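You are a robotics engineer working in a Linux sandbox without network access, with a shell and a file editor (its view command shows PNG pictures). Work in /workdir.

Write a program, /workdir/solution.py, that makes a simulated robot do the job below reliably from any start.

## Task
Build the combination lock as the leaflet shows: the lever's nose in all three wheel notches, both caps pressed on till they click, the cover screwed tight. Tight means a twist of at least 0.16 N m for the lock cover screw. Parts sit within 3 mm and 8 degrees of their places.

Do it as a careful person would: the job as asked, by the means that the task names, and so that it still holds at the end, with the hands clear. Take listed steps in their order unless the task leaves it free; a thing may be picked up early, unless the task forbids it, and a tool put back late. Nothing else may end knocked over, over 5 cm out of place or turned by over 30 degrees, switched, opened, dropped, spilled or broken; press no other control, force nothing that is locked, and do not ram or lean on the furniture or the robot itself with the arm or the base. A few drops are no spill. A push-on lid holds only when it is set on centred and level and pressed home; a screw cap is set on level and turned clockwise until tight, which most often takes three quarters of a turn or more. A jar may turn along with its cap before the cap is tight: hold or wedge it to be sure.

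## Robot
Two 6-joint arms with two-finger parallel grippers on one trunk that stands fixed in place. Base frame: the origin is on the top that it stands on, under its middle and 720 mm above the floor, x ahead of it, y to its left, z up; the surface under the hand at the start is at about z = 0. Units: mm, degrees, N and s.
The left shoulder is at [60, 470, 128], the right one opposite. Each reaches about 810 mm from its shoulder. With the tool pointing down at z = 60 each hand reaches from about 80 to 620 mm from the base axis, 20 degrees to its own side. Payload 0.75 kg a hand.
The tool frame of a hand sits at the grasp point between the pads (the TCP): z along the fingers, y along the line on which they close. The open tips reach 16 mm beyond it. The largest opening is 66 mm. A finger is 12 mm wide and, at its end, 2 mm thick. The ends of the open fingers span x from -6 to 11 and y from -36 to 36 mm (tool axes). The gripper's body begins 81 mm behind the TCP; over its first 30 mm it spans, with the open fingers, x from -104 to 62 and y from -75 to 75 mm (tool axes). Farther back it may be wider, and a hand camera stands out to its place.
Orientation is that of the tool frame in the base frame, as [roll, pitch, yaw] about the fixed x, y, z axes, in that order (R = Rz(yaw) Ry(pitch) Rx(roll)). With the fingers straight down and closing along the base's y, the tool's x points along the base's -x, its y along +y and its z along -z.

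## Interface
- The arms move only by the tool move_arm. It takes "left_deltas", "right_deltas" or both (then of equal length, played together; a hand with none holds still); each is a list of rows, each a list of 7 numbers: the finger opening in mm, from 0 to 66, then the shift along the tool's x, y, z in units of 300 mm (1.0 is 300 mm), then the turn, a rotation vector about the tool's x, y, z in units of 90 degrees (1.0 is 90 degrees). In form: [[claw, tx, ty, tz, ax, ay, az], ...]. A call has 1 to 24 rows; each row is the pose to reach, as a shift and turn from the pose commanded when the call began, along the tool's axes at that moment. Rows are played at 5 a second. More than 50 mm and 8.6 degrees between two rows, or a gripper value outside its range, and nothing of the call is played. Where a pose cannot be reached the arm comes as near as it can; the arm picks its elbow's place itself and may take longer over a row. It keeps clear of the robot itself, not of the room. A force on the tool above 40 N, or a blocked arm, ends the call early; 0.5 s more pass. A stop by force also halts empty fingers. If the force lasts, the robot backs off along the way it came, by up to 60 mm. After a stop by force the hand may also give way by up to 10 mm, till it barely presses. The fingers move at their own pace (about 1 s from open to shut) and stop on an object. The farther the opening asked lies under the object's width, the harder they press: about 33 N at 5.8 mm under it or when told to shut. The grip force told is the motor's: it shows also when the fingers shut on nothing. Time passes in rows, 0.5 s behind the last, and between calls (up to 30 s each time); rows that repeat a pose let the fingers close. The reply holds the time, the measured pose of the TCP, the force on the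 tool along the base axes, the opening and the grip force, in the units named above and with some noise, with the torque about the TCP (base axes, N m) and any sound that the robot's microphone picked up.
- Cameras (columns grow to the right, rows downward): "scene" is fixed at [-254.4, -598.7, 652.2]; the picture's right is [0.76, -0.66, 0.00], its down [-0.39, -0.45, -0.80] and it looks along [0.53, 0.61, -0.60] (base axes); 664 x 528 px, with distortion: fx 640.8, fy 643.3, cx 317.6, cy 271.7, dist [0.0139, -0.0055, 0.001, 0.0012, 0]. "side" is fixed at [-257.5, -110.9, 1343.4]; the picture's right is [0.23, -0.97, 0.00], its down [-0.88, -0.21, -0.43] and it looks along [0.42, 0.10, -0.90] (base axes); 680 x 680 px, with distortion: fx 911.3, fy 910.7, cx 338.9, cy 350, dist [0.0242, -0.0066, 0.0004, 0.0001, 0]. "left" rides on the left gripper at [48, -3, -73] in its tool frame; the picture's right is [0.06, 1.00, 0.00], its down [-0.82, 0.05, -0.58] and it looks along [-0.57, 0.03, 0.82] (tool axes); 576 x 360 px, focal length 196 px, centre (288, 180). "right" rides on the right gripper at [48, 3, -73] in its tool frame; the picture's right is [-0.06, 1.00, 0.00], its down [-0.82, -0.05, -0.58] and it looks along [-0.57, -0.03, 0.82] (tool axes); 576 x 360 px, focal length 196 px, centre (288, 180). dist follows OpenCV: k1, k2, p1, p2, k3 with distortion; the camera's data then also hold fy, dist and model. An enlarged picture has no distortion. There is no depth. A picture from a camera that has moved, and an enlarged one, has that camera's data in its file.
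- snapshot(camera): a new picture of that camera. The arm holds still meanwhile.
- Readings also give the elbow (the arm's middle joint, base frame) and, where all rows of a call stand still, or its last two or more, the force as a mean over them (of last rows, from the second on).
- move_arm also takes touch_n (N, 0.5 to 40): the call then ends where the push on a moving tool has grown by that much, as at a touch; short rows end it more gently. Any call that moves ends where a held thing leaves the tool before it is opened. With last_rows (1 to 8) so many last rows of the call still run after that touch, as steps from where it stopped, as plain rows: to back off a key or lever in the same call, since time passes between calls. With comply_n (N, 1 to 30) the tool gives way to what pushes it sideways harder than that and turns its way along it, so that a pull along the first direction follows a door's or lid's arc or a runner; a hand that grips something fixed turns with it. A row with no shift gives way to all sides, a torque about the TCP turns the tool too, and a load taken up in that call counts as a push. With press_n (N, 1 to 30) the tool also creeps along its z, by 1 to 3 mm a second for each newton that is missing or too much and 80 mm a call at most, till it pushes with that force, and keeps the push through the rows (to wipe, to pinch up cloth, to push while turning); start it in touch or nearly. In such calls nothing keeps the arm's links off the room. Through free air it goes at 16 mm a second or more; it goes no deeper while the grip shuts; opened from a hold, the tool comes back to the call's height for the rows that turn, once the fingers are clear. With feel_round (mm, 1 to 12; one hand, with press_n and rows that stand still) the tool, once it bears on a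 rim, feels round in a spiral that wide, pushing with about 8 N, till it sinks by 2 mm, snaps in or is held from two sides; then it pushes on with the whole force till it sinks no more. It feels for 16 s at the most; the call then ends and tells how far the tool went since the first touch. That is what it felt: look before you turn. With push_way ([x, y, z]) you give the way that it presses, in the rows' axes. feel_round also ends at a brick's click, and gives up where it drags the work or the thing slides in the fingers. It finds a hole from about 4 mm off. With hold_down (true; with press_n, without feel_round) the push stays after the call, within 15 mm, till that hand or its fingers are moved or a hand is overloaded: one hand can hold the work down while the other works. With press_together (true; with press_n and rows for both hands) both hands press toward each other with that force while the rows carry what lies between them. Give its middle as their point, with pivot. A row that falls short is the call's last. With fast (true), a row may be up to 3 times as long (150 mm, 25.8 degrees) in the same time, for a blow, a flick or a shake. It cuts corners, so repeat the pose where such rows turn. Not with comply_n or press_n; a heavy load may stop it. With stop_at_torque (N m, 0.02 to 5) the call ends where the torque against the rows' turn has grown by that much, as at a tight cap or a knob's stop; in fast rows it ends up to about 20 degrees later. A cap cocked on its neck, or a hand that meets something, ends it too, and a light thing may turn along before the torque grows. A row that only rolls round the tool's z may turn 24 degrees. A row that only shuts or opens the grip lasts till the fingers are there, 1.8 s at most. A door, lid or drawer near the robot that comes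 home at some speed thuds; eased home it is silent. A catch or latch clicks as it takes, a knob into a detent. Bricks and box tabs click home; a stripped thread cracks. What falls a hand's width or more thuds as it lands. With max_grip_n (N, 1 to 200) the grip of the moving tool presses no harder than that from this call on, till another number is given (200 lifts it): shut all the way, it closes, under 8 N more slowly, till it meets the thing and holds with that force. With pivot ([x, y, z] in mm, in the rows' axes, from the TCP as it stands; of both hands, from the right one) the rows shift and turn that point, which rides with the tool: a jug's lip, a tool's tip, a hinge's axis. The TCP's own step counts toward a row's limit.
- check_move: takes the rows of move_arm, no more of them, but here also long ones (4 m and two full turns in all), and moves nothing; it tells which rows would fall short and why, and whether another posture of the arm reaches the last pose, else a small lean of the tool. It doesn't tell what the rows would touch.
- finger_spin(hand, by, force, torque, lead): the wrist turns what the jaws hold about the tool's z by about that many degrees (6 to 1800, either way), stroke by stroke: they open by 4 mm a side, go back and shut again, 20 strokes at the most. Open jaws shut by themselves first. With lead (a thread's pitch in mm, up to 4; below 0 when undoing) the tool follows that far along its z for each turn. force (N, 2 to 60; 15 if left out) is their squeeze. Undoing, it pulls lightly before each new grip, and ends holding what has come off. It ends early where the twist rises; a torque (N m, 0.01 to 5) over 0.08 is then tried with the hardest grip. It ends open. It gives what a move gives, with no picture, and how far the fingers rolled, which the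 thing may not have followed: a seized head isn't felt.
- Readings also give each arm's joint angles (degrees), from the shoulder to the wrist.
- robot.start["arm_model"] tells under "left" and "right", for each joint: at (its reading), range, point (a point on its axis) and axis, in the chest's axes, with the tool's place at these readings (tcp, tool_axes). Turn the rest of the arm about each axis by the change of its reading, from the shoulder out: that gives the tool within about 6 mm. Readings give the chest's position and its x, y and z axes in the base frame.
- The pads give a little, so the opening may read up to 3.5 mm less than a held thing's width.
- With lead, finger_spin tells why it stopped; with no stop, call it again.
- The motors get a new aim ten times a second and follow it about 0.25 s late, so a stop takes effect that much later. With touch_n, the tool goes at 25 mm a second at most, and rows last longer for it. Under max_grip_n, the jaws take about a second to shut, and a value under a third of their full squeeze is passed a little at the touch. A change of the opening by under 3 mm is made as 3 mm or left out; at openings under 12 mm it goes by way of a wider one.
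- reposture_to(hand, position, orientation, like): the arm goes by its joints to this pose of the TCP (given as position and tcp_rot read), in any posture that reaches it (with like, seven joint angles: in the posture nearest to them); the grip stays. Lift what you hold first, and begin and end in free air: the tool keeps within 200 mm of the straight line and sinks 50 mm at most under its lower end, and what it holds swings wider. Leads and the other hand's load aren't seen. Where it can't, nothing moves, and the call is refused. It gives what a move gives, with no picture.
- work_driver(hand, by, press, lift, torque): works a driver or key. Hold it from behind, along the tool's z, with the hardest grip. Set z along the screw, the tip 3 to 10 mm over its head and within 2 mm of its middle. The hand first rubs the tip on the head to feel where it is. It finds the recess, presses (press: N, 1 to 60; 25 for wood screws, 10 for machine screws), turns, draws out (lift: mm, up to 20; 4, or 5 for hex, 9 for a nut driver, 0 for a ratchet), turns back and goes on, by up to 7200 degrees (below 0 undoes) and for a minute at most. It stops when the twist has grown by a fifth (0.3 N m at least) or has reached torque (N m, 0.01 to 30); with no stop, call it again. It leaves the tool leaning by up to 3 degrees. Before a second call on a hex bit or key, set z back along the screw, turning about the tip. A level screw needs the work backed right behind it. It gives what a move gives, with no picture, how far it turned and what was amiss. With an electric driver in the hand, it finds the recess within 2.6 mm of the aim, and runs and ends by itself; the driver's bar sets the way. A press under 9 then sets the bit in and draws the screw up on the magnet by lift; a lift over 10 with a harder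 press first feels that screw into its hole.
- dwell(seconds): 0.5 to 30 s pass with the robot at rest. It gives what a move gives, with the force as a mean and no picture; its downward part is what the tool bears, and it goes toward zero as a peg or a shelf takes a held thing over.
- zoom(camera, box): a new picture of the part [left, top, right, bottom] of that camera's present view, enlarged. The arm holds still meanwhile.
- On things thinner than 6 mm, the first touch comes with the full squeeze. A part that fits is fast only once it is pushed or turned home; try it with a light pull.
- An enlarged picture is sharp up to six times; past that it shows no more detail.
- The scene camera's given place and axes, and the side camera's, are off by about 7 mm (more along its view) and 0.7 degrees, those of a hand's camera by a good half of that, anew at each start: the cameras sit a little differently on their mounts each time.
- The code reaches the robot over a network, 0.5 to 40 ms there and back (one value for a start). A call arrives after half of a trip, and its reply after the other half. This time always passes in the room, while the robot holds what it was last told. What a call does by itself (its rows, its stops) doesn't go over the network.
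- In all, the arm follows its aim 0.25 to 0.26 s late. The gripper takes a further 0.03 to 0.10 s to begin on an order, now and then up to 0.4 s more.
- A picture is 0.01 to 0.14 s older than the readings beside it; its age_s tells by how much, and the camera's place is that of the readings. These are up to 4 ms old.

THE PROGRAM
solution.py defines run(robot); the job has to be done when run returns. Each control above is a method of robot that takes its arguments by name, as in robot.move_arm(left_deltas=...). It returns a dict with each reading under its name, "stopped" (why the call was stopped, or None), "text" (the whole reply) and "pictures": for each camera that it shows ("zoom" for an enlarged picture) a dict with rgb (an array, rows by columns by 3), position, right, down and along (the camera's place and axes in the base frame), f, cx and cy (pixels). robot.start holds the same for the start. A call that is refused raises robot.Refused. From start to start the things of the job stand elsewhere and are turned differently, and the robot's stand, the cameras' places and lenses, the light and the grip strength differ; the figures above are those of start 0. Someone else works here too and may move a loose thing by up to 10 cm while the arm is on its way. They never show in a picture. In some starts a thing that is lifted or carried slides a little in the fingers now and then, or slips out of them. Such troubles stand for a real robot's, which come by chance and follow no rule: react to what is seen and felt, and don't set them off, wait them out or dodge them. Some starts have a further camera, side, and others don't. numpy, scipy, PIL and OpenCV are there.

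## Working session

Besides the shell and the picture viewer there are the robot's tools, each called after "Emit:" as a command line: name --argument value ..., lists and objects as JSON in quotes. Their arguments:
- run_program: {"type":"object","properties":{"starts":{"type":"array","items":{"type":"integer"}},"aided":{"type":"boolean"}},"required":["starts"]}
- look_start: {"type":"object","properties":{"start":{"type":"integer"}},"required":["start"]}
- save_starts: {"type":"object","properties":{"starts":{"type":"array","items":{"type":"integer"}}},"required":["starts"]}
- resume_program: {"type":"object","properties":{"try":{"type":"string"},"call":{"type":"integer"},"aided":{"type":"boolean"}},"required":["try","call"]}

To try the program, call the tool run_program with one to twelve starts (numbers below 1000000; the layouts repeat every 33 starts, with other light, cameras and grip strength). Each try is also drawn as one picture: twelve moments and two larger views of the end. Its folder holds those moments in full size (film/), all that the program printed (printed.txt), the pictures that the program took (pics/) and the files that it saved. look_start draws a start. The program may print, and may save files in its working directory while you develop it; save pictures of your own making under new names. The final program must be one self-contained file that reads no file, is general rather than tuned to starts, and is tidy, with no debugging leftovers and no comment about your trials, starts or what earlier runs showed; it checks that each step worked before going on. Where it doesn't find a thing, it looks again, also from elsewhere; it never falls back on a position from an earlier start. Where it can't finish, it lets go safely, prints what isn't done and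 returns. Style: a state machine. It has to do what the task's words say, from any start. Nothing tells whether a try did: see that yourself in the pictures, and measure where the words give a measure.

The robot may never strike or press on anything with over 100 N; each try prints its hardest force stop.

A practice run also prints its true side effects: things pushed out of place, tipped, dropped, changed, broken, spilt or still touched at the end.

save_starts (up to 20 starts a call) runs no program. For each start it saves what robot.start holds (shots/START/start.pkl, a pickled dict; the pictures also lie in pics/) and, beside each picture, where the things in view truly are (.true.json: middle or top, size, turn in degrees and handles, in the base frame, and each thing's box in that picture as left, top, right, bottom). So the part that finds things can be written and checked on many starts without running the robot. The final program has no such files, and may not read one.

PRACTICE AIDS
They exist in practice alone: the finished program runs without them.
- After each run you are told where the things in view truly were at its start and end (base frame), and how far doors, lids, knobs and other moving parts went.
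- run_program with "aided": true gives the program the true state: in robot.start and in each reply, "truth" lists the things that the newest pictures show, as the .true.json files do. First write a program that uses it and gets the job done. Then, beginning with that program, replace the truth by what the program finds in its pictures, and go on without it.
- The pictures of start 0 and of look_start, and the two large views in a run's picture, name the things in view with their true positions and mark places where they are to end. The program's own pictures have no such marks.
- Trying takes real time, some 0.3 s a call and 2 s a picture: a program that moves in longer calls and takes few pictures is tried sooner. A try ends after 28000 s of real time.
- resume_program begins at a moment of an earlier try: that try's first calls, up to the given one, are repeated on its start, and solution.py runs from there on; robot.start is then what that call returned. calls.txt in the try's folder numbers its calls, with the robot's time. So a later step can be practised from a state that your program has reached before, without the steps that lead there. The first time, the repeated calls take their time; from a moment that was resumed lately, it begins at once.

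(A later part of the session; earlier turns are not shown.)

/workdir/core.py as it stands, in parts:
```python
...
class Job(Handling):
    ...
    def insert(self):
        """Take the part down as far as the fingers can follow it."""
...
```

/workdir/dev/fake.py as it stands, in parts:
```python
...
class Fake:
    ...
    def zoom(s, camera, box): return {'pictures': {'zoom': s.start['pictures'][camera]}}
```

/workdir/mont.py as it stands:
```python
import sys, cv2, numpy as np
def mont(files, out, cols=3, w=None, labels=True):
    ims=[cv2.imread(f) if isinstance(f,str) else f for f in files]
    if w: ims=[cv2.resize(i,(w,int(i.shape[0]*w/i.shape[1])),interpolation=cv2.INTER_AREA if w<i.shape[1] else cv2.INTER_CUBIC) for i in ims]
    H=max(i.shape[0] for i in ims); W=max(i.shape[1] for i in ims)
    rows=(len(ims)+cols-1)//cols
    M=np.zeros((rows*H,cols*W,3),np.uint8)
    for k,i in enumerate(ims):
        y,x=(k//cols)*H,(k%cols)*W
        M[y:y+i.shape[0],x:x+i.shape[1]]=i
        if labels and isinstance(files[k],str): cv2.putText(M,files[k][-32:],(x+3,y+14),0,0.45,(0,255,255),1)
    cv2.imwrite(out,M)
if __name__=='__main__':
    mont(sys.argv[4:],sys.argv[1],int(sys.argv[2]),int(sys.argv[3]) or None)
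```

View /tmp/m1.jpg

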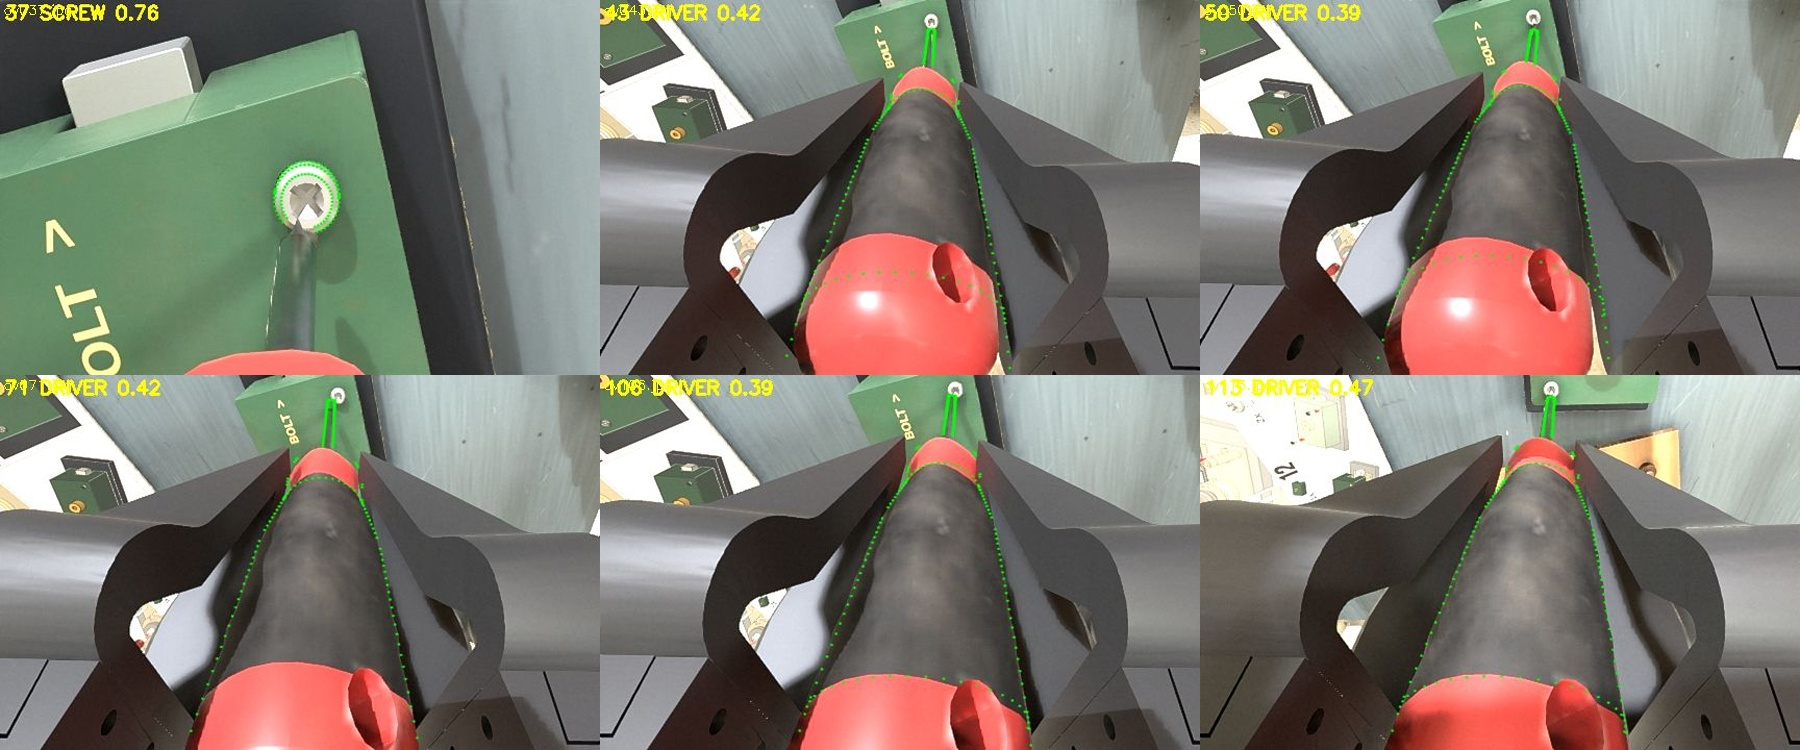

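```bash
cd /workdir && for d in runs/029_start* runs/028_start*; do echo "## $d"; grep -E "TIGHTEN|driver in hand|tip in hand|  in \[" $d/notes.txt | sed -e 's/stopped in row.*//' | awk '{$1=""; printf "%s |", $0} /TIGHTEN/{print ""}' | cut -c1-260; echo; done
```

```text
## runs/029_start10
 driver in hand [ 0.78 -1.12 0.26 -0.43 -1.05 -0.13] 0.72 | driver in hand [-3.11 0.57 0.2 0.77 1.36 0.01] 0.39 | tip in hand [-0.57 3.11 -0.2 ] head 0.72 [ 0.59 0.32 -0.02] | in [0.47 0.26 2.5 ] [3.9, -8.8, 14.8] | TIGHTEN True [ 4.27 -1.81 -0.56] turned -242
 driver in hand [ 1.75 3.66 -1.89 1.29 -0.69 0.03] 0.54 | tip in hand [-4.25 1.41 1.68] head 0.75 [ 0.27 0.54 -0.02] | in [-1.17 -0.72 -1.53] [3.8, -4.7, 13.2] | TIGHTEN True [-1.5 0.62 -2.45] turned -50.43145568036395 |
 driver in hand [ 2.35 -2.48 0.89 -0.78 -0.77 0.01] 0.59 |

## runs/029_start11
 driver in hand [ 0.84 -1.75 0.67 -0.86 -1.16 -0.26] 0.65 | driver in hand [-3.98 0.04 1.93 1.17 1.56 0.01] 0.3 | tip in hand [-0.04 3.98 -1.93] head 0.62 [0.26 0.07 0.01] | in [1.97 0.54 1.87] [3.4, -8.4, 15.0] | TIGHTEN False [ 4.09 -4.87 0.38] turned -270.6
 driver in hand [-2.24 3.65 -4.85 1.22 1.07 0.02] 0.43 | tip in hand [-3.79 6.34 2.78] head 0.66 [-0.03 0.02 0.01] | in [-0.6 -0.26 0.39] [3.6, -8.8, 12.7] | TIGHTEN False [ 0.73 2.82 -4.71] turned -270.9894994876166 None |
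 driver in hand [ 2.43 -6.5 2.39 -2.97 -0.92 -0.07] 0.37 | tip in hand [2.81 3.81 0.78] head 0.72 [-0.03 0.05 0.01] | in [-0.6 -0.55 0.37] [0.3, -1.7, 5.9] | TIGHTEN False [ 1.71 -2.05 -1.54] turned -271.3064462866259 None |
 driver in hand [ 1.94 0.51 0.63 0.22 -0.68 0. ] 0.42 | tip in hand [2.29 1.85 0.21] head 0.75 [-0.07 -0.23 0.01] | in [ 0.67 -1.3 -1.03] [3.3, -10.4, 11.6] | TIGHTEN True [ 0.83 0.89 -1.05] turned -45.02254309284605 |
 driver in hand [ 0.14 -2.6 1.19 -1.01 -0.26 -0.02] 0.54 | tip in hand [ 4.88 1.69 -0.99] head 0.71 [-0.18 0.51 -0. ] | in [ 0.45 -0.21 2.94] [2.7, -3.3, 15.0] | TIGHTEN True [-0.14 1.7 0.21] turned -116.22335936105708 |
 driver in hand [ 2.85 -0.47 0.25 -0.15 -0.98 -0.01] 0.61 |

## runs/029_start16
 driver in hand [-0.48 -0.94 0.19 -0.81 -1.05 -0.24] 0.57 | driver in hand [-0.7 0.15 0.94 0.2 0.42 0. ] 0.49 | tip in hand [-0.15 0.7 -0.94] head 0.76 [-0.3 0.06 -0.01] | in [ 0.14 -1.71 1.05] [0.5, 0.5, 16.9] | TIGHTEN True [-0.47 -1.86 0.17] turned -60.4079
 driver in hand [-2.2 -1.17 0.27 -0.38 0.78 -0.01] 0.55 | tip in hand [ 1.02 2.9 -1.22] head 0.71 [-0.26 -0.01 -0.01] | in [ 1.35 -1.26 3.61] [1.3, -0.1, 24.5] | TIGHTEN False [ 4.56 -0.83 2.81] turned -271.74726096534783 None |
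 driver in hand [-0.92 -0.81 0.33 -0.35 0.38 -0.01] 0.56 | tip in hand [ 1.82 3.81 -1.57] head 0.7 [ 0. 0.06 -0.01] | in [ 0.75 -1.3 3.44] [-2.0, 0.1, 23.4] | TIGHTEN False [ 2.77 -1.19 1.51] turned -271.7097025808095 None |
 driver in hand [-0.35 0.88 0.13 0.35 0.14 0.01] 0.53 | tip in hand [ 0.94 4.15 -1.69] head 0.74 [-0.01 -0.06 -0.01] | in [0.89 0.26 3.38] [0.0, -0.4, 23.5] | TIGHTEN True [ 2.65 -0.38 0.33] turned -233.60644045963716 |
 driver in hand [ 0.39 0.19 0.26 0.02 -0.16 0. ] 0.58 |

## runs/029_start19
 driver in hand [-0. -0.66 -0.67 -0.26 -0.91 -0.08] 0.62 | driver in hand [-2.31 -2.76 -0.14 -0.47 0.96 -0. ] 0.52 | tip in hand [2.76 2.31 0.14] head 0.7 [ 1.22 0.28 -0.01] | in [ 0.47 -0.03 2.66] [2.8, -7.0, 13.6] | TIGHTEN True [-0.02 1.41 -0.22] turned -13
 driver in hand [ 2.41 -1.95 0.1 -0.77 -0.89 -0.01] 0.44 | tip in hand [ 4.71 -0.1 0.06] head 0.73 [-0.19 1.01 -0.01] | in [ 0.91 -0.31 2.86] [3.7, -4.2, 16.8] | TIGHTEN True [-0.58 0.06 -0.47] turned -167.636570917362 |
 driver in hand [ 1.1 -1.45 -0.01 -0.71 -0.41 -0. ] 0.54 |

## runs/029_start3

## runs/029_start4
 driver in hand [ 0.98 -0.61 -0.99 -0.9 -1.12 -0.27] 0.66 | driver in hand [ 0.62 -0.29 10.7 1.96 -0.02 0. ] 0.23 | tip in hand [ 0.29 -0.62 -10.7 ] head 0.75 [0.33 0.28 0.01] | in [-1.98 -5.52 10.01] [2.9, -9.7, 26.7] | TIGHTEN False [-2.52 -0.28 4.54] turned
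 driver in hand [ 6.39 -3.98 -3.75 -3.31 -2.84 0.09] 0.43 | tip in hand [ 4.13 -7.01 -6.82] head 0.76 [-0.38 0.31 -0. ] | in [ 0.52 -0.87 4.1 ] [-3.3, 7.8, 5.1] | TIGHTEN False [-2.09 1.99 1.73] turned -271.54394968102145 None |
 driver in hand [-2.36 -5.01 -1.15 -2.67 0.78 0.12] 0.52 | tip in hand [ 9.17 -4.71 -5.67] head 0.72 [ 0.24 -0.18 -0.01] | in [0.32 0.56 3.24] [3.7, -10.0, 16.4] | TIGHTEN False [ 0.8 1.79 -0.39] turned -272.6108314268461 None |
 driver in hand [-2.97 -2.75 0.48 -1.16 1.28 0.08] 0.49 | tip in hand [11.89 -1.72 -6.23] head 0.71 [-0.1 -0.22 -0.01] | in [-0.98 -1.43 -0.06] [3.9, -11.4, 13.3] | TIGHTEN True [ 0.01 -1.08 -0.77] turned -150.74738222124344 |
 driver in hand [-0.67 -3.44 0.49 -1.79 0.43 0.04] 0.48 | tip in hand [15.27 -1.05 -7.01] head 0.72 [-1.24 1.17 -0. ] | in [-0.15 -0.44 2.09] [2.9, -5.5, 15.2] | TIGHTEN True [ 0.01 -1.45 -0.71] turned -132.1081040644582 |
 driver in hand [ 1.45 -2.13 0.3 -1.11 -0.4 -0.02] 0.64 |

## runs/029_start5

## runs/029_start6
 driver in hand [ 0.39 -1.47 -0.21 -0.65 -0.61 -0.18] 0.58 | driver in hand [-4.39 -1.86 -0.22 0.28 1.93 0. ] 0.48 | tip in hand [1.86 4.39 0.22] head 0.72 [ 0.42 -0.52 0. ] | in [ 1.53 -1.34 0.76] [3.5, -9.1, 14.0] | TIGHTEN True [ 5.31 3.32 -2.87] turned -16
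 driver in hand [ 4.29 2.72 1.11 0.72 -1.76 0.02] 0.5 | tip in hand [-0.85 0.07 -0.75] head 0.66 [ 0.15 -0.37 -0.01] | in [ 1.3 -0.98 0.82] [3.6, -4.5, 17.5] | TIGHTEN True [-0.3 0.87 -1.72] turned -83.91919208891369 |
 driver in hand [ 0.81 -0.79 0.77 -0.23 -0.26 0. ] 0.49 |

## runs/029_start7
 driver in hand [ 0.61 -1.9 0.44 -1.17 -0.55 -0.34] 0.65 | driver in hand [-3.86 -2.2 -3.19 -0.81 1.86 -0.01] 0.46 | tip in hand [2.2 3.86 3.19] head 0.7 [-0.06 -0.26 -0.01] | in [ 1.02 -0.18 -2.01] [2.4, -5.8, 13.0] | TIGHTEN True [ 1.32 -0.33 -1.91] turned -
 driver in hand [-2. -1.8 0.35 -0.68 0.62 -0.02] 0.53 | tip in hand [3.99 5.85 2.75] head 0.7 [ 0.17 -0.3 -0.02] | in [-1.08 -1.65 -0.41] [0.7, -2.0, 17.1] | TIGHTEN True [-1.55 -0.62 -1.44] turned -37.01973094600906 |
 driver in hand [ 2.28 0.34 1.1 0.35 -0.71 0. ] 0.56 |

## runs/029_start9
 driver in hand [ 0.06 -0.42 -0.67 -0.21 -1.03 -0.06] 0.62 | driver in hand [-3.53 3.07 0.57 1.69 1.54 0.01] 0.49 | tip in hand [-3.07 3.53 -0.57] head 0.74 [-0.39 -2. -0.03] | in [ 0.87 -0.24 1.15] [4.4, -10.3, 13.2] | TIGHTEN True [-0.71 -0.27 0.16] turned -
 driver in hand [-1.46 -0.95 -0.31 -0.49 0.55 -0.02] 0.55 | tip in hand [-2.13 5. -0.27] head 0.74 [-0.59 -1.82 -0.02] | in [-1.02 -0.59 1.11] [1.9, -4.7, 15.5] | TIGHTEN True [-0.17 3.16 -0.07] turned -134.5771432477293 |
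 driver in hand [ 2.95 0.26 0.16 0.21 -1.04 0.02] 0.57 |

## runs/028_start1
 driver in hand [ 0.88 1.67 -1.35 0.03 -0.91 0.01] 0.67 | driver in hand [-3.68 0.91 -2.35 0.7 1.56 0.01] 0.53 | tip in hand [-0.91 3.68 2.35] head 0.74 [-1.69 -0.93 -0.05] | in [ 0.71 -1.2 0.02] [4.6, -11.0, 11.5] | TIGHTEN True [-0.79 -1.38 -0.74] turned -70
 driver in hand [-2.37 -0.56 -1.85 -0.55 0.95 -0.02] 0.53 | tip in hand [-0.37 6.1 4.15] head 0.71 [-1.38 -0.95 -0.03] | in [-0.73 -1.65 -1.12] [3.5, -4.8, 11.1] | TIGHTEN True [-1.81 -1.35 -2.09] turned -72.26036692802762 |
 driver in hand [ 0.57 0.18 -0.01 0.17 -0.05 0.01] 0.59 |

## runs/028_start16
 driver in hand [-0.11 0.22 0.15 -0.31 -1.19 -0.09] 0.49 | driver in hand [-4.5 -0.24 2.86 -0.13 2.08 -0. ] 0.49 | tip in hand [ 0.24 4.5 -2.86] head 0.77 [-0.48 0.41 -0.01] | in [-0.37 -7.4 2.15] [-2.0, 0.5, 24.2] | TIGHTEN True [-4.09 -3.4 -1.49] turned -68.
 driver in hand [-1.08 3.45 1.44 1.41 0.43 0.05] 0.46 | tip in hand [-3.21 5.53 -4.33] head 0.77 [-0.03 0.19 -0.01] | in [-0.3 -8.3 2.44] [-0.6, -1.8, 25.4] | TIGHTEN True [-2.58 -2.79 -0.83] turned -78.6516080410054 |
 driver in hand [-2.1 1.7 1.05 0.8 0.72 0.03] 0.51 | tip in hand [-4.88 7.58 -5.51] head 0.74 [-0.61 0.46 -0.01] | in [ 2.32 -8.73 2.61] [-0.7, -2.4, 28.9] | TIGHTEN False [ 8.71 -6.19 -1.95] turned -268.9980697443814 None |
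 driver in hand [ 0.72 -3.06 0.99 -1.29 -0.34 -0.05] 0.57 | tip in hand [-1.79 6.81 -6.34] head 0.72 [ 0.15 0.1 -0.01] | in [ 2.96 -9.23 2.66] [-1.9, -1.9, 28.7] | TIGHTEN False [ 4.03 1.48 -12.32] turned -271.2036455655219 None |
 driver in hand [ 0.24 2.05 -7.8 -0.25 -0.05 -0.01] 0.37 | tip in hand [-3.95 6.96 1.43] head 0.4 [ 0.17 -0.05 0.03] | in [ 1.16 1.35 -9.88] [2.0, -1.5, 7.9] | TIGHTEN False [ 2.63 0.08 -10.49] turned -271.7261615010658 None |
 driver in hand [ 2.06 -9.98 3.15 -4.07 -1. -0.15] 0.42 | tip in hand [ 6.06 4.75 -1.52] head 0.74 [ 0.05 -0.1 -0.01] | in [ 1.76 -0.3 -6.56] [-0.4, -0.7, 14.7] | TIGHTEN False [-0.85 -4.37 -6.95] turned -275.23685873231835 None |
 driver in hand [ 3.3 5. 5.91 3.22 -1.45 0.01] 0.52 | tip in hand [ 0.71 1.26 -7. ] head 0.74 [-0.27 0.14 -0.02] | in [ 4.66 -6.8 2.62] [0.0, -2.9, 28.7] | TIGHTEN False [ 9.4 -4.07 -1.8 ] turned -272.0168676331049 None |
 driver in hand [-2.61 0.91 0.93 0.42 1.14 0.01] 0.55 | tip in hand [-0.21 3.86 -7.94] head 0.73 [-0.1 0.04 -0.02] | in [ 4.63 -9.56 2.64] [-0.7, -1.5, 28.6] | TIGHTEN False [ 7.09 1.4 -10.94] turned -271.26407259576024 None |
 driver in hand [-0.43 0.18 -6. -1.15 0.16 -0.03] 0.38 | tip in hand [-0.41 4.45 -1.96] head 0.37 [ 0.51 -0.36 0. ] | in [ 0.89 0.3 -7.63] [0.6, -0.8, 12.4] | TIGHTEN False [-0.35 1.78 -7.76] turned -273.3766732100256 None |
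 driver in hand [ 1.47 -0.78 -1.17 -0.46 -0.65 -0.02] 0.4 | tip in hand [ 0.4 3.02 -0.77] head 0.42 [-0.4 0.29 0. ] | in [ 0.34 -0.15 -8.75] [1.1, -0.3, 8.9] | TIGHTEN False [ 0.46 2.17 -8.77] turned -273.82790532183583 None |
 driver in hand [ 0.27 9.29 -5.8 2.9 -0.1 0.04] 0.4 | tip in hand [-8.74 2.85 5.28] head 0.27 [ 0.69 -1.78 -0.02] | in [ 0.34 -0.24 -14.86] [3.2, -3.5, 1.5] | TIGHTEN False [ 2.35 0.61 -11.1 ] turned -271.40844986815506 None |
 driver in hand [ 0.23 -1.34 -7.97 -0.39 -0.12 -0. ] 0.39 | tip in hand [-7.6 2.75 13.28] head 0.23 [-0.04 0.27 0.01] | in [ 1.31 0.47 -11.42] [3.6, -3.5, 2.4] | TIGHTEN False [ 1.81 2.67 -11.18] turned -271.9336824705134 None |
 driver in hand [ 0.13 3.84 -6.73 1.25 -0.07 0.02] 0.41 | tip in hand [-11.56 2.71 19.94] head 0.24 [0.25 0.53 0.01] | in [ -0.39 0.38 -12. ] [4.2, -4.7, 2.3] | TIGHTEN False [ 2.13 0.93 -12.85] turned -270.69769129170004 None |
 driver in hand [ 0.13 -5.16 5.18 -1.73 -0.03 -0.02] 0.37 | tip in hand [-6.2 2.51 14.97] head 0.42 [-0.86 0.71 -0.02] | in [ 0.21 0.3 -12.14] [5.0, -4.4, 2.3] | TIGHTEN False [ 0.69 2.45 -11.35] turned -272.5414324813453 None |
 driver in hand [ 1.13 -3.11 -1.17 -1.3 -0.95 -0. ] 0.38 | driver in hand [-0.19 1.82 0.1 0.22 -1.16 0.07] 0.48 | driver in hand [-3.11 -1.01 2.17 -0.07 1.33 -0. ] 0.55 | tip in hand [ 1.01 3.11 -2.17] head 0.7 [-0.09 0.09 -0.01] | in [ 5.83 -7.69 2.87] [2.1, 
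 driver in hand [-4.14 -1.5 1.3 -0.57 1.73 -0.02] 0.58 | tip in hand [ 2.51 7.22 -3.57] head 0.67 [ 0.33 -0.04 -0.02] | in [ 4.16 -8.56 3.01] [0.1, -2.9, 30.9] | TIGHTEN False [ 7.29 -2.75 -1.73] turned -272.2820875821077 None |
 driver in hand [-1.2 -2.61 1.2 -1.07 0.46 -0.05] 0.52 | tip in hand [ 5.1 8.36 -4.86] head 0.72 [ 0.01 0.03 -0.01] | in [ 3.06 -7.02 3.3 ] [-2.1, -2.2, 25.8] | TIGHTEN False [ 8.84 -7.96 -0.93] turned -272.9905159133799 None |
 driver in hand [ 0.22 0.66 0.71 0.3 -0.11 0.01] 0.51 | tip in hand [ 4.43 8.1 -5.54] head 0.76 [-0.02 0.26 -0. ] | in [ 3. -9.36 2.9 ] [-0.7, -2.7, 30.6] | TIGHTEN False [ 8.13 -8.96 -1.47] turned -273.0465326547645 None |
 driver in hand [ 1.86 -1.77 1.06 -0.83 -0.77 -0.05] 0.51 | tip in hand [ 6.17 6.18 -6.53] head 0.73 [ 0.05 -0.29 -0.02] | in [ 3.28 -6.68 3.24] [-1.2, -0.9, 28.7] | TIGHTEN True [ 6.1 -0.7 -0.68] turned -157.1705061474185 |
 driver in hand [ 0.93 0.06 1.1 0.09 -0.41 -0.01] 0.52 | tip in hand [ 6.07 5.19 -7.57] head 0.75 [ 0.08 0.03 -0.01] | in [ 2.74 -6.27 2.75] [-2.3, -2.7, 30.6] | TIGHTEN True [-3.54 -4.64 -0.2 ] turned -51.197573284494894 |
 driver in hand [ 0.43 1.7 0.54 0.85 -0.2 0.03] 0.52 | tip in hand [ 4.36 4.74 -8.03] head 0.74 [ 0.01 0.24 -0.01] | in [ 2.13 -8.23 2.84] [-2.1, -2.4, 31.8] | TIGHTEN False [ 8.77 -3.57 -1.83] turned -272.46418613514385 None |
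 driver in hand [ 1.33 -1. 1.43 -0.69 -0.59 -0.03] 0.51 | tip in hand [ 5.32 3.36 -9.44] head 0.75 [ 0.06 -0. -0.01] | in [ 3.33 -6.77 3.12] [-0.7, -2.1, 28.4] | TIGHTEN False [ 7.76 -5.19 -1.05] turned -273.53619428644186 None |
 driver in hand [ 0.11 -0.86 0.54 -0.4 -0.04 -0.01] 0.52 | tip in hand [ 6.16 3.24 -10.01] head 0.74 [ 0.06 -0.01 -0.01] | in [ 3.46 -7.78 2.81] [-1.2, -2.3, 30.0] | TIGHTEN False [ 7.58 -5.52 -1.12] turned -273.7338370786682 None |
 driver in hand [ 0.06 -0.47 0.6 -0.21 -0.05 -0.01] 0.5 | tip in hand [ 6.61 3.17 -10.63] head 0.75 [-0.08 -0.34 -0.01] | in [ 1.89 -7.65 1.15] [-0.8, -2.2, 24.9] | TIGHTEN True [-4.49 -6.35 0.27] turned -48.17597825371324 |
 driver in hand [ 0.29 1.69 -0.18 1.33 -0.07 0.03] 0.47 | tip in hand [ 4.94 2.89 -10.37] head 0.72 [-0.05 0.15 -0.01] | in [ 1.55 -1.64 -1.15] [-1.0, -0.5, 27.1] | TIGHTEN False [10.19 -8.15 -0.85] turned -272.43156307119943 None |
 driver in hand [ 0.52 7.82 0.97 3.26 -0.24 0.06] 0.49 | tip in hand [ -2.9 2.35 -11.15] head 0.71 [ 0. -0.1 -0.02] | in [ 2.46 -4.69 3.63] [-2.2, 0.8, 30.0] | TIGHTEN True [ 4.94 -0.93 0.35] turned -152.7613012044358 |
 driver in hand [ 0.1 0.36 0.42 0.22 -0.04 0. ] 0.53 | tip in hand [ -3.24 2.24 -11.58] head 0.75 [ 0.19 0.21 -0.01] | in [ 0.42 -5.04 1.62] [-2.9, 0.2, 27.8] | TIGHTEN True [-3.73 -4.17 0.77] turned -56.610842443789906 |
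 driver in hand [ 0.06 2.86 0.22 1.44 -0. 0.02] 0.53 | tip in hand [ -6.09 2.17 -11.91] head 0.74 [-0.53 -0.17 -0.01] | in [ 2.58 -6.41 3.48] [-2.5, -1.0, 31.8] | TIGHTEN True [-1.03 -6.7 -0.14] turned -232.0687630712257 |
 driver in hand [ 1.64 -6.86 -1.97 -4.07 -0.67 -0.02] 0.53 |

## runs/028_start19

## runs/028_start20
 driver in hand [ 0.49 -0.79 0.52 -0.22 -1.02 -0.07] 0.65 | driver in hand [-2.53 2.4 -2.24 1.53 1.21 0.01] 0.27 | tip in hand [-2.4 2.53 2.24] head 0.76 [ 0.1 -1.59 -0.04] | in [-0.1 1.3 -3.2] [4.9, -11.8, 9.5] | TIGHTEN False [ 5.45 0.83 -3.49] turned -271.0
 driver in hand [-3.25 -9.06 0.47 -3.58 1.29 -0.11] 0.41 | tip in hand [6.67 5.77 1.95] head 0.76 [-0.36 0.13 -0.03] | in [ 0.67 -1.17 -0.89] [5.1, -10.9, 10.8] | TIGHTEN True [-1.09 -0.67 -2.08] turned -71.93729218656073 |
 driver in hand [-1.52 -0.15 0.1 -0. 0.52 0.01] 0.53 | tip in hand [6.82 7.28 1.78] head 0.75 [ 0.19 -1.57 -0.04] | in [-0.46 -1.04 -0.41] [3.4, -5.4, 10.1] | TIGHTEN True [-2. -0.14 -1.5 ] turned -70.76259167135795 |
 driver in hand [ 2.01 -1.02 0.23 -0.21 -0.63 -0.02] 0.6 |

## runs/028_start22
 driver in hand [-2.53 -1.11 -1.72 -0.73 -0.67 -0.21] 0.67 | driver in hand [-5.77 -0.67 1.88 0.2 2.38 0. ] 0.44 | tip in hand [ 0.67 5.77 -1.88] head 0.76 [ 1.38 -2.03 -0.03] | in [-0.42 -2.06 1.22] [3.7, -9.6, 10.8] | TIGHTEN True [-1.36 -0.29 0.33] turned -
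 driver in hand [-0.81 -0.06 -0.03 -0.05 0.24 -0. ] 0.48 | tip in hand [ 0.73 6.59 -1.88] head 0.71 [-0.53 -0.56 -0.01] | in [-0.07 -2.9 3.32] [2.2, -2.3, 13.3] | TIGHTEN False [ 5.9 -2.23 -3.78] turned -270.59927217211583 None |
 driver in hand [-2.5 0.51 5.29 -2.28 1.08 -0.1 ] 0.31 | tip in hand [ 0.24 8.84 -7.29] head 0.74 [-0.1 0.06 -0.01] | in [ 0.15 -1.23 4.51] [1.7, -2.3, 13.5] | TIGHTEN False [ 1.88 1.66 -6.08] turned -254.12365730470984 |
 driver in hand [-1.97 -1.68 -2.31 -1.01 -1.03 -0.3 ] 0.66 | driver in hand [-6.61 0.25 1.05 0.27 3.01 0. ] 0.46 | tip in hand [-0.25 6.61 -1.05] head 0.72 [-0.2 -0.91 -0.03] | in [-0.18 -1.24 2.7 ] [0.6, -2.5, 12.9] | TIGHTEN True [-1.65 -1.73 -0.73] turned -
 driver in hand [ 0.84 0.22 0.79 0.44 -0.2 0.02] 0.63 |

## runs/028_start3

## runs/028_start8
 driver in hand [-0.03 -0.69 0.59 -0.12 -1.01 -0.04] 0.66 | driver in hand [-1.04 2.07 -0.1 2.05 0.66 0.01] 0.34 | tip in hand [-2.07 1.04 0.1 ] head 0.74 [ 1.17 -1.33 -0.02] | in [-1.75 -0.29 1.63] [0.7, -7.3, 12.0] | TIGHTEN False [ 1.34 -1.51 -0.7 ] turned 
 driver in hand [ 3.36 -12.47 -0.45 -5.74 -1.46 0.02] 0.4 | tip in hand [10.37 -2.32 1.03] head 0.7 [ 0.21 -0.21 0. ] | in [-1.33 -1.41 1.21] [1.8, -10.4, 12.4] | TIGHTEN True [ 0.36 -3.34 -0.4 ] turned -51.490039851362894 |
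 driver in hand [-4.87 -1.38 -0.56 -1.05 1.82 0.07] 0.53 | tip in hand [11.8 2.54 1.57] head 0.71 [-0.83 -0.01 -0.02] | in [ 0.4 -1.68 2.15] [1.3, -3.9, 13.3] | TIGHTEN True [ 1.67 -3.19 -1.75] turned -137.05586451299718 |
 driver in hand [ 2.2 -3.38 0.97 -1.27 -0.64 -0.04] 0.66 |

## runs/028_start9
 driver in hand [-0.79 0.32 -0.39 0.24 -0.59 0.07] 0.62 | driver in hand [-2.04 0.35 -0.17 0.88 0.92 0. ] 0.45 | tip in hand [-0.35 2.04 0.17] head 0.73 [-1.56 -0.75 -0.03] | in [ 0.72 -0.48 0.04] [4.4, -11.4, 9.5] | TIGHTEN True [-0.86 -0.32 -0.88] turned -91
 driver in hand [-1.71 -1.27 -0.31 -0.63 0.64 -0.02] 0.57 | tip in hand [0.92 3.76 0.47] head 0.73 [-0.08 -1.49 -0.02] | in [-0.96 -1.41 0.77] [4.3, -3.7, 11.3] | TIGHTEN True [-1.27 0.06 -0.54] turned -78.01776616613957 |
 driver in hand [ 0.92 -0.72 0.16 -0.19 -0.21 -0. ] 0.55 |
```

```bash
cd /workdir && cat src/40_shape.py; grep -n -i "driver\|AXIAL\|HANDLE" src/50_parts.py
```

```text
# ---------------------------------------------------------------- shapes and how they are fitted to pictures

class Shape:
    """A rigid thing as convex solids, fixed edges and round walls whose outline depends on the view."""

    def __init__(self, spacing):
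        self.spacing, self.edges, self.walls, self.solids = spacing, [], [], []

    def along(self, length):
        count = int(np.clip(np.ceil(length / self.spacing), 2, 48))
        return (np.arange(count)[:, None] + 0.5) / count

    def lines(self, *corners):
        for a, b in zip(np.array(corners, float), np.array(corners[1:], float)):
            points = a + self.along(norm(b - a)) * (b - a)
            self.edges.append(np.c_[points, np.tile(unit(b - a), (len(points), 1))])
        return self

    def ring(self, radius, z, at=(0, 0), gap=0.0):
        """A level circle, open by `gap` degrees to either side of the x axis."""
        angle = np.radians(gap + (360 - 2 * gap) * self.along(max(2 * np.pi * radius, 16 * self.spacing)))
        cos, sin, zero = np.cos(angle), np.sin(angle), 0 * angle
        self.edges.append(np.c_[at[0] + radius * cos, at[1] + radius * sin, z + zero, -sin, cos, zero])
        return self

    def box(self, xs, ys, zs, rounding=0.0):
        """A block; rounded edges show a little inside its corners."""
        low, high = np.array([xs, ys, zs], float).T + [[0.3 * rounding], [-0.3 * rounding]]
        self.solids.append(np.array(list(product(*zip(low, high)))))
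        for axis, corner in product(range(3), self.solids[-1]):
            if corner[axis] == low[axis]:
                step = np.eye(3)[axis]
                self.lines(corner + rounding * step, corner + (high[axis] - low[axis] - rounding) * step)
        return self

    def lathe(self, *profile, at=(0, 0), gap=0.0, smooth=False):
        """A round body through (radius, height) points, from the bottom up; a smooth one shows no rims."""
        around = np.radians(np.arange(0, 360, 22.5))
        rims = [np.c_[at[0] + r * np.cos(around), at[1] + r * np.sin(around), z + 0 * around] for r, z in profile]
        self.solids.append(np.vstack(rims))
        for (r0, z0), (r1, z1) in zip(profile, profile[1:]):
            for t in self.along(np.hypot(r1 - r0, z1 - z0))[:, 0]:
                self.walls.append([*at, r0 + t * (r1 - r0), z0 + t * (z1 - z0), (r1 - r0) / (z1 - z0)])
        for radius, z in () if smooth else profile:
            self.ring(radius, z, at, gap)
        return self

    @cached_property
    def corners(self):
        return np.vstack(self.solids)

    @cached_property
    def skin(self):
        """Points spread over its surface."""
        return np.vstack([self.corners, self.outline(np.array([1e3, 0, 0]))[0][::4]])

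    @cached_property
    def middle(self):
        return (self.corners.min(0) + self.corners.max(0)) / 2

    @cached_property
    def radius(self):
        return norm(self.corners - self.middle, axis=1).max()

    @cached_property
    def flip(self):
        return shift(z=2 * self.middle[Z]) @ rot(X, 180)

    @cached_property
    def breadth(self):
        return np.ptp(self.corners, axis=0)[:2].min()

    @cached_property
    def grain(self):
        """The step in which its place is searched."""
        return max(1.3, min(self.radius / 14, self.breadth / 10))

    @cached_property
    def faces(self):
        return [np.unique(ConvexHull(solid).equations.round(4), axis=0) for solid in self.solids]

    def outline(self, eye):
        """Points and directions of all edges as seen from `eye`, hidden ones included."""
        edges = list(self.edges)
        if self.walls:
            x, y, radius, z, slope = np.array(self.walls).T
            cosine = (radius + slope * (eye[Z] - z)) / np.hypot(eye[X] - x, eye[Y] - y)
            seen = abs(cosine) < 0.97
            for side in (-1, 1):
                angle = np.arctan2(eye[Y] - y, eye[X] - x) + side * np.arccos(np.clip(cosine, -1, 1))
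                cos, sin = np.cos(angle), np.sin(angle)
                edges.append(np.c_[x + radius * cos, y + radius * sin, z, slope * cos, slope * sin, 1 + 0 * z][seen])
        edges = np.vstack(edges)
        return edges[:, :3], unit(edges[:, 3:])

    def hides(self, points, eye, margin):
        """Which points the solids, grown by `margin`, hide from `eye`."""
        hidden = np.zeros(len(points), bool)
        for faces in self.faces:
            start = faces[:, :3] @ points.T + faces[:, 3:] - margin
            rise = faces[:, :3] @ eye[:, None] + faces[:, 3:] - margin - start
            cross = -start / np.where(rise == 0, 1e-9, rise)
            enter = np.where(rise < 0, cross, 0).max(0)
            hidden |= np.maximum(enter, 0) < np.where(rise >= 0, cross, 1).min(0)
        return hidden


FINGER_SECTIONS = np.array([  # z, x from, x to, inner face, outer face
    [15.8, -1.1, 8.8, -0.3, 1.1], [-25, -16.5, 16.5, 4.0, 19.5], [-52, -27, 27, 7.0, 27], [-72, -27, 27, 7.0, 27]])
FINGER_TIP, PAD_MIDDLE = 15.8, 3.5
HOUSING = [((-22, 22), (-73, 73), (-102, -72)), ((-118, -56), (-32, 32), (-142, -89)),
           ((38, 63), (-22, 22), (-96, -70)), ((-56, 40), (-38, 38), (-215, -80))]


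def finger_corners(width, side):
    return np.array([[[x, side * (width / 2 + y), z] for x, y in ((x0, y0), (x1, y0), (x1, y1), (x0, y1))]
                     for z, x0, x1, y0, y1 in FINGER_SECTIONS])


@lru_cache(maxsize=None)
def finger_shape(width):
    shape = Shape(1.5)
    for side in (-1, 1):
        sections = finger_corners(width, side)
        shape.solids += [np.vstack(sections[:2]), np.vstack(sections[1:])]
        shape.lines(*sections[0], sections[0, 0])
        for tip, knuckle in zip(*sections[:2]):
            shape.lines(tip, knuckle)
    return shape


def seen_edges(shape, pose, view, others=()):
    """The edge samples of a placed shape that a view shows: points, pixels, normals and pixels per mm."""
    eye = apply(inv(pose), view.eye)
    points, tangents = shape.outline(eye)
    keep = view.inside(view.project(apply(pose, points))[0], 4)
    keep[keep] = ~shape.hides(points[keep], eye, -0.08)
    points, tangents = apply(pose, points[keep]), tangents[keep] @ pose[:3, :3].T
    keep = np.ones(len(points), bool)
    for other, place in [*others, view.fingers]:
        if other is not shape:
            keep[keep] = ~other.hides(apply(inv(place), points[keep]), apply(inv(place), view.eye), 0.4)
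    pixels, depth = view.project(points[keep])
    along = view.project(points[keep] + 0.1 * tangents[keep])[0] - pixels
    return points[keep], pixels, unit(along)[:, ::-1] * [1, -1], view.focal / depth


@lru_cache(maxsize=12)
def log_picture(view, level):
    if level:
        return cv2.pyrDown(log_picture(view, level - 1))
    return cv2.GaussianBlur(np.log(view.rgb.astype(np.float32) + 15), (0, 0), 0.8)


def sample(image, pixels):
    flat = pixels.reshape(len(pixels), -1, 2).astype(np.float32)
    values = cv2.remap(image, flat, None, cv2.INTER_LINEAR, borderMode=cv2.BORDER_REPLICATE)
    return values.reshape(pixels.shape[:-1] + image.shape[2:])


def edge_strength(across, along):
    """0 to 1, from the changes of log colour across and along an expected edge."""
    contrast = np.maximum(np.sqrt(np.maximum((across ** 2).sum(-1) - 3 * (along ** 2).sum(-1), 0)) - 0.015, 0)
    return contrast / (contrast + 0.1)


def find_edges(view, pixels, normals, reach):
    """Offsets along the normals to edges within about `reach` pixels, and how strong these are."""
    level = int(np.clip(np.ceil(np.log2(np.median(reach) / 3.2)), 0, 4))
    taps = np.arange(-10, 11)
    tangents = normals[:, ::-1] * [-1, 1]
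    spots = (pixels[:, None, None] / 2 ** level + taps[:, None, None] * normals[:, None, None]
             + np.array([-1, 0, 1])[:, None] * tangents[:, None, None])
    strip = sample(log_picture(view, level), spots)
    strength = edge_strength((strip[:, 2:] - strip[:, :-2]).mean(2), strip[:, 1:-1, 2] - strip[:, 1:-1, 0])
    before, peak, after = strength[:, :-2], strength[:, 1:-1], strength[:, 2:]
    offset = (taps[2:-2] + (before - after) / np.minimum(2 * (before + after - 2 * peak), -1e-6)) * 2 ** level
    weight = np.where((peak > before) & (peak >= after), peak * np.exp(-0.5 * (offset / reach[:, None]) ** 2), 0)
    return (weight ** 2 * offset).sum(1) / ((weight ** 2).sum(1) + 1e-9), weight.max(1)


@dataclass
class Fit:
    pose: np.ndarray
    score: float = 0.0
    seen: int = 0


def fit(shape, pose, views, spread, reach, axes=np.eye(4), others=(), slack=0.3):
    """Fit a shape's pose to the edges in some views.

    `spread` is how far each shift and turn along `axes` may go, `reach` how far off the edges may be
    at first, and `slack` how far the views may disagree. The score is the share of edges found.
    """
    frame = make_pose(apply(pose, shape.middle), axes[:3, :3])
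    state = np.zeros(6 + 2 * len(views))
    stiffness = 1 / np.r_[spread, np.full(2 * len(views), slack if len(views) > 1 else 1e-3)] ** 2
    for blur in np.geomspace(reach, 0.3, 4 + int(2 * np.log2(max(reach / 0.3, 1)))).tolist() + [0.3]:
        placed = frame @ small_pose(state[:6]) @ inv(frame) @ pose
        normal, pull, found = np.diag(stiffness), -stiffness * state, []
        for i, view in enumerate(views):
            points, pixels, normals, scale = seen_edges(shape, placed, view, others)
            if len(points) < 6:
                continue
            drift = slice(6 + 2 * i, 8 + 2 * i)
            width = np.hypot(blur * scale, 0.8)
            offset, strength = find_edges(view, pixels + scale[:, None] * state[drift], normals, width)
            lean = ((pixels - view.centre) * normals).sum(1) / view.focal
            push = np.c_[normals, -lean] @ view.pose[:3, :3].T @ frame[:3, :3]
            slopes = np.zeros((len(points), len(state)))
            slopes[:, :3], slopes[:, drift] = push, normals
            slopes[:, 3:6] = np.radians(np.cross(apply(inv(frame), points) - state[:3], push))
            weight = strength * (scale / width) ** 2 * min(1.0, 60 / len(points))
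            normal += slopes.T @ (weight[:, None] * slopes)
            pull += slopes.T @ (weight * offset / scale)
            found.append(strength)
        state += np.linalg.solve(normal, pull)
    found = np.concatenate(found + [np.zeros(1)])
    return Fit(frame @ small_pose(state[:6]) @ inv(frame) @ pose, float(found.mean()), len(found) - 1)


def centre_on_fingers(arm, views):
    """Correct the place of a hand camera by where it sees its own fingertips."""
    own = [view for view in views if view.arm is arm]
    fits = [fit(*view.fingers, [view], [2] * 3 + [0.01] * 3, 2.0) for view in own]
    error = np.median([apply(inv(view.tool), found.pose[:3, 3]) for view, found in zip(own, fits)], 0)
    arm.mount = shift(*-error) @ arm.mount
    for view in own:
        view.update()


def calibrate(arms, views):
    """Find the joint offsets and camera mounts; gives the median error in pixels."""
    tracks = feature_tracks(views)
    adjust_bundle(arms, views, tracks, np.geomspace(40, 0.6, 13).tolist() + [0.6] * 3, [2, 2] + [0.01] * 4, 6.0)
    for arm in arms:
        centre_on_fingers(arm, views)
    return adjust_bundle(arms, views, tracks, [1.5, 1] + [0.6] * 6, [2, 2, 1.2, 0.25, 0.25, 0.01], 0.1)


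41:def driver_shape():
42:    """The screwdriver, standing on its tip."""
45:    handle = (12.9, 124.3), (16, 142.5), (16.4, 162.5), (16.9, 185.2), (16.3, 192.5), (14.7, 198.7), (4, 202.2)
46:    return shape.lathe(*handle, smooth=True).ring(16.9, 185.2)
49:BASE, BOLT, LEVER, COVER, DRIVER = base_shape(), bolt_shape(), lever_shape(), cover_shape(), driver_shape()
135:driver = Kind(DRIVER, [grips((0, 0, 112), 27, (9, 6), (0,), (-116, -104, 104, 116))], (87,))
136:AXIAL_GRIP, HANDLE_WIDTH = shift(z=141) @ DOWN @ shift(x=-1), 32.0
```

```bash
cd /workdir && cat dev/ctx.py; sed -n 41,47p src/50_parts.py; grep -n "zoom" runs/030_start5/calls.txt | sed -n '/^8[34]/p;/:8[345]/p' | head -20; sed -n 1,60p src/30_camera.py
```

```text
"""replay context of a dev run: R = Run('028_start3'); R.job(call), R.view(job, call), R.lines(regex)"""
from dev.off import *
import core, gzip, re
class _U(pickle.Unpickler):
    def persistent_load(s, k): return vars(core).get(k)
    def find_class(s, m, n): return getattr(core, n) if not m.startswith(('numpy', 'collections', 'builtins')) else super().find_class(m, n)
class Run:
    def __init__(s, run):
        s.d = d = '/workdir/runs/' + run; s.L = L = pickle.load(open(d + '/log.pkl', 'rb'))
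        fs = sorted((f for f in glob.glob(d + '/pics/*.png') if '/000_' not in f), key=lambda f: int(os.path.basename(f).split('_')[0]))
        s.files = dict(zip([i for i, l in enumerate(L) if l[0] in ('snapshot', 'zoom')], fs))
        s.states = sorted(int(f.split('_')[-1][:-4]) for f in glob.glob(d + '/state_*.pkl'))
        s.notes = [(int(l[1:l.index(']')]), l[l.index(']') + 1:].strip()) for l in open(d + '/notes.txt') if re.match(r'\[\d+\]', l)]
    def lines(s, pat): return [(n, l) for n, l in s.notes if re.search(pat, l)]
    def job(s, call):
        n = max(k for k in s.states if k <= call)
        with gzip.open(f'{s.d}/state_{n}.pkl') as f: job = _U(f).load()[0]
        for a in job.arms:
            if not hasattr(a, 'stand'): a.stand = shift(*a.shoulder)
        job.link.reading = s.reading(call); return job
    def reading(s, call): return next(r for n, kw, r in s.L[call::-1] if 'left_position' in r)
    def view(s, job, call):
        n, kw, r = s.L[call]; job.link.reading = s.reading(call)
        p = dict(list(r['pictures'].values())[0]); p['rgb'] = cv2.imread(s.files[call])[..., ::-1].copy()
        return View(job.arms[kw['camera'] == 'right'], p)
def overlay(v, things, others=()):
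    im = np.clip(v.rgb[..., ::-1] * min(2., 110 / np.median(v.rgb)), 0, 255).astype('uint8').copy()
    for shape, pose in things:
        for p in seen_edges(shape, pose, v, others)[1]: cv2.circle(im, tuple((p * 16).astype(int)), 10, (0, 255, 0), -1, cv2.LINE_AA, 4)
    return im
def driver_shape():
    """The screwdriver, standing on its tip."""
    shape = Shape(2.0).lathe((0.8, 0), (2.3, 5), (2.3, 99.5), smooth=True).ring(2.3, 12.7).ring(2.3, 99.5)
    shape.lathe((8.5, 99.5), (12.7, 102.5), (13.7, 107.5), (12.6, 118.5), (12.9, 124.3), smooth=True).ring(12.9, 124.3)
    handle = (12.9, 124.3), (16, 142.5), (16.4, 162.5), (16.9, 185.2), (16.3, 192.5), (14.7, 198.7), (4, 202.2)
    return shape.lathe(*handle, smooth=True).ring(16.9, 185.2)

84:84 154.3 s zoom
84:84 154.3 s zoom
834:834 1613.8 s zoom
834:834 1613.8 s zoom
835:835 1613.9 s zoom
835:835 1613.9 s zoom
847:847 1654.9 s zoom
847:847 1654.9 s zoom
848:848 1654.9 s zoom
848:848 1654.9 s zoom
# ---------------------------------------------------------------- cameras and their calibration

class View:
    """A hand camera's picture and the true pose it was taken from."""

    def __init__(self, arm, picture):
        self.arm, self.rgb = arm, np.asarray(picture['rgb'], np.uint8)
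        self.focal = float(picture['f'])
        self.centre = np.array([picture['cx'], picture['cy']]) - 0.5
        self.size = np.array(self.rgb.shape[1::-1])
        self.told_joints = arm.told_joints(told_camera(picture) @ inv(arm.told_mount))
        self.width = self.gap = arm.read('grip_width')
        self.correction = np.eye(4)
        self.update()

    def update(self):
        self.pose = self.arm.forward(self.told_joints + self.arm.offset) @ self.arm.mount @ self.correction
        self.tool = self.pose @ inv(self.arm.mount)
        self.eye = self.pose[:3, 3]

    @property
    def fingers(self):
        return finger_shape(round(self.gap, 1)), self.tool

    def project(self, points):
        """Pixels and depths of points."""
        local = (points - self.eye) @ self.pose[:3, :3]
        depth = np.maximum(local[..., 2:], 1e-3)
        return self.focal * local[..., :2] / depth + self.centre, depth[..., 0]

    def inside(self, pixels, margin=2):
        return np.all((pixels >= margin) & (pixels < self.size - 1 - margin), -1)

    def on_plane(self, pixel, height):
        ray = self.pose[:3, :3] @ np.append((np.asarray(pixel) - self.centre) / self.focal, 1)
        return self.eye + ray * (height - self.eye[Z]) / ray[Z]

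    def homography(self, corner, cell, height):
        """From a level grid (rows along x, columns along y) to pixels."""
        plane = np.array([[0, cell, corner[X]], [cell, 0, corner[Y]], [0, 0, height]], float)
        plane[:, 2] -= self.eye
        lens = np.array([[self.focal, 0, self.centre[0]], [0, self.focal, self.centre[1]], [0, 0, 1]])
        return lens @ self.pose[:3, :3].T @ plane

    def from_above(self, image, corner, cell, shape, height):
        """An image of this view laid onto a level grid."""
        return cv2.warpPerspective(image, self.homography(corner, cell, height), shape[::-1],
                                   flags=cv2.INTER_LINEAR | cv2.WARP_INVERSE_MAP)


def take_view(arm, points=None):
    """A picture from a hand's camera, enlarged round the given points."""
    if points is None:
        return View(arm, arm.link.call('snapshot', camera=arm.side)['pictures'][arm.side])
    local = apply(inv(arm.pose @ arm.mount), points)
    pixels = np.clip(arm.lens[:2] + arm.lens[2] * local[:, :2] / np.maximum(local[:, 2:], 1), 0, arm.frame)
    size = arm.frame * np.clip(np.ceil(72 * (np.ptp(pixels, axis=0) / arm.frame).max()) / 72, 1 / 6, 1)
    corner = np.clip(np.rint((pixels.min(0) + pixels.max(0) - size) / 2), 0, arm.frame - size)
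    box = np.rint(np.r_[corner, corner + size]).astype(int).tolist()
    return View(arm, arm.link.call('zoom', camera=arm.side, box=box)['pictures']['zoom'])
```

```bash
cd /workdir && cat > /tmp/d1.py <<'EOF'
import sys; sys.path.insert(0,'/workdir')
from dev.ctx import *
R = Run('030_start5')
print(len(R.L), R.states[:3], list(R.files.items())[:3])
print([(i, R.L[i][0]) for i in range(112,130)])
EOF
./py -W ignore /tmp/d1.py; cat py
```

```text
302 [721, 731, 745] [(1, '/workdir/runs/030_start5/pics/780_zoom.png'), (2, '/workdir/runs/030_start5/pics/781_zoom.png'), (5, '/workdir/runs/030_start5/pics/784_zoom.png')]
[(112, 'move_arm'), (113, 'zoom'), (114, 'zoom'), (115, 'move_arm'), (116, 'move_arm'), (117, 'move_arm'), (118, 'move_arm'), (119, 'move_arm'), (120, 'move_arm'), (121, 'move_arm'), (122, 'move_arm'), (123, 'move_arm'), (124, 'move_arm'), (125, 'move_arm'), (126, 'zoom'), (127, 'zoom'), (128, 'move_arm'), (129, 'move_arm')]
#!/bin/bash
export OMP_NUM_THREADS=1 OPENBLAS_NUM_THREADS=1 PYTHONPATH=/workdir:$PYTHONPATH
cd /workdir; exec python3 "$@"
```

```bash
cd /workdir && ls runs/030_start5/pics | tr '\n' ' '; python3 -c "
import cv2,glob
fs=sorted(glob.glob('runs/030_start5/pics/*zoom.png'))
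print(len(fs), cv2.imread(fs[-5]).shape)"; grep -c zoom runs/030_start5/calls.txt
```

```text
1000_zoom.json 1000_zoom.png 1001_zoom.json 1001_zoom.png 1017_zoom.json 1017_zoom.png 1018_zoom.json 1018_zoom.png 1030_zoom.json 1030_zoom.png 1031_zoom.json 1031_zoom.png 1046_zoom.json 1046_zoom.png 1047_zoom.json 1047_zoom.png 1057_zoom.json 1057_zoom.png 1058_zoom.json 1058_zoom.png 1069_zoom.json 1069_zoom.png 1072_zoom.json 1072_zoom.png 1086_zoom.json 1086_zoom.png 780_zoom.json 780_zoom.png 781_zoom.json 781_zoom.png 784_zoom.json 784_zoom.png 786_zoom.json 786_zoom.png 789_zoom.json 789_zoom.png 795_zoom.json 795_zoom.png 804_zoom.json 804_zoom.png 808_zoom.json 808_zoom.png 817_zoom.json 817_zoom.png 818_zoom.json 818_zoom.png 830_zoom.json 830_zoom.png 831_zoom.json 831_zoom.png 870_zoom.json 870_zoom.png 871_zoom.json 871_zoom.png 876_zoom.json 876_zoom.png 882_zoom.json 882_zoom.png 885_zoom.json 885_zoom.png 895_zoom.json 895_zoom.png 896_zoom.json 896_zoom.png 909_zoom.json 909_zoom.png 910_zoom.json 910_zoom.png 925_zoom.json 925_zoom.png 926_zoom.json 926_zoom.png 937_zoom.json 937_zoom.png 938_zoom.json 938_zoom.png 954_zoom.json 954_zoom.png 955_zoom.json 955_zoom.png 970_zoom.json 970_zoom.png 971_zoom.json 971_zoom.png 987_zoom.json 987_zoom.png 988_zoom.json 988_zoom.png 44 (360, 576, 3)
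231
```

```bash
cd /workdir && cd runs/030_start5/pics && python3 /workdir/mont.py /tmp/m1.jpg 2 900 896_zoom.png 910_zoom.png 909_zoom.png 1047_zoom.png
```

```text
(no output)
```

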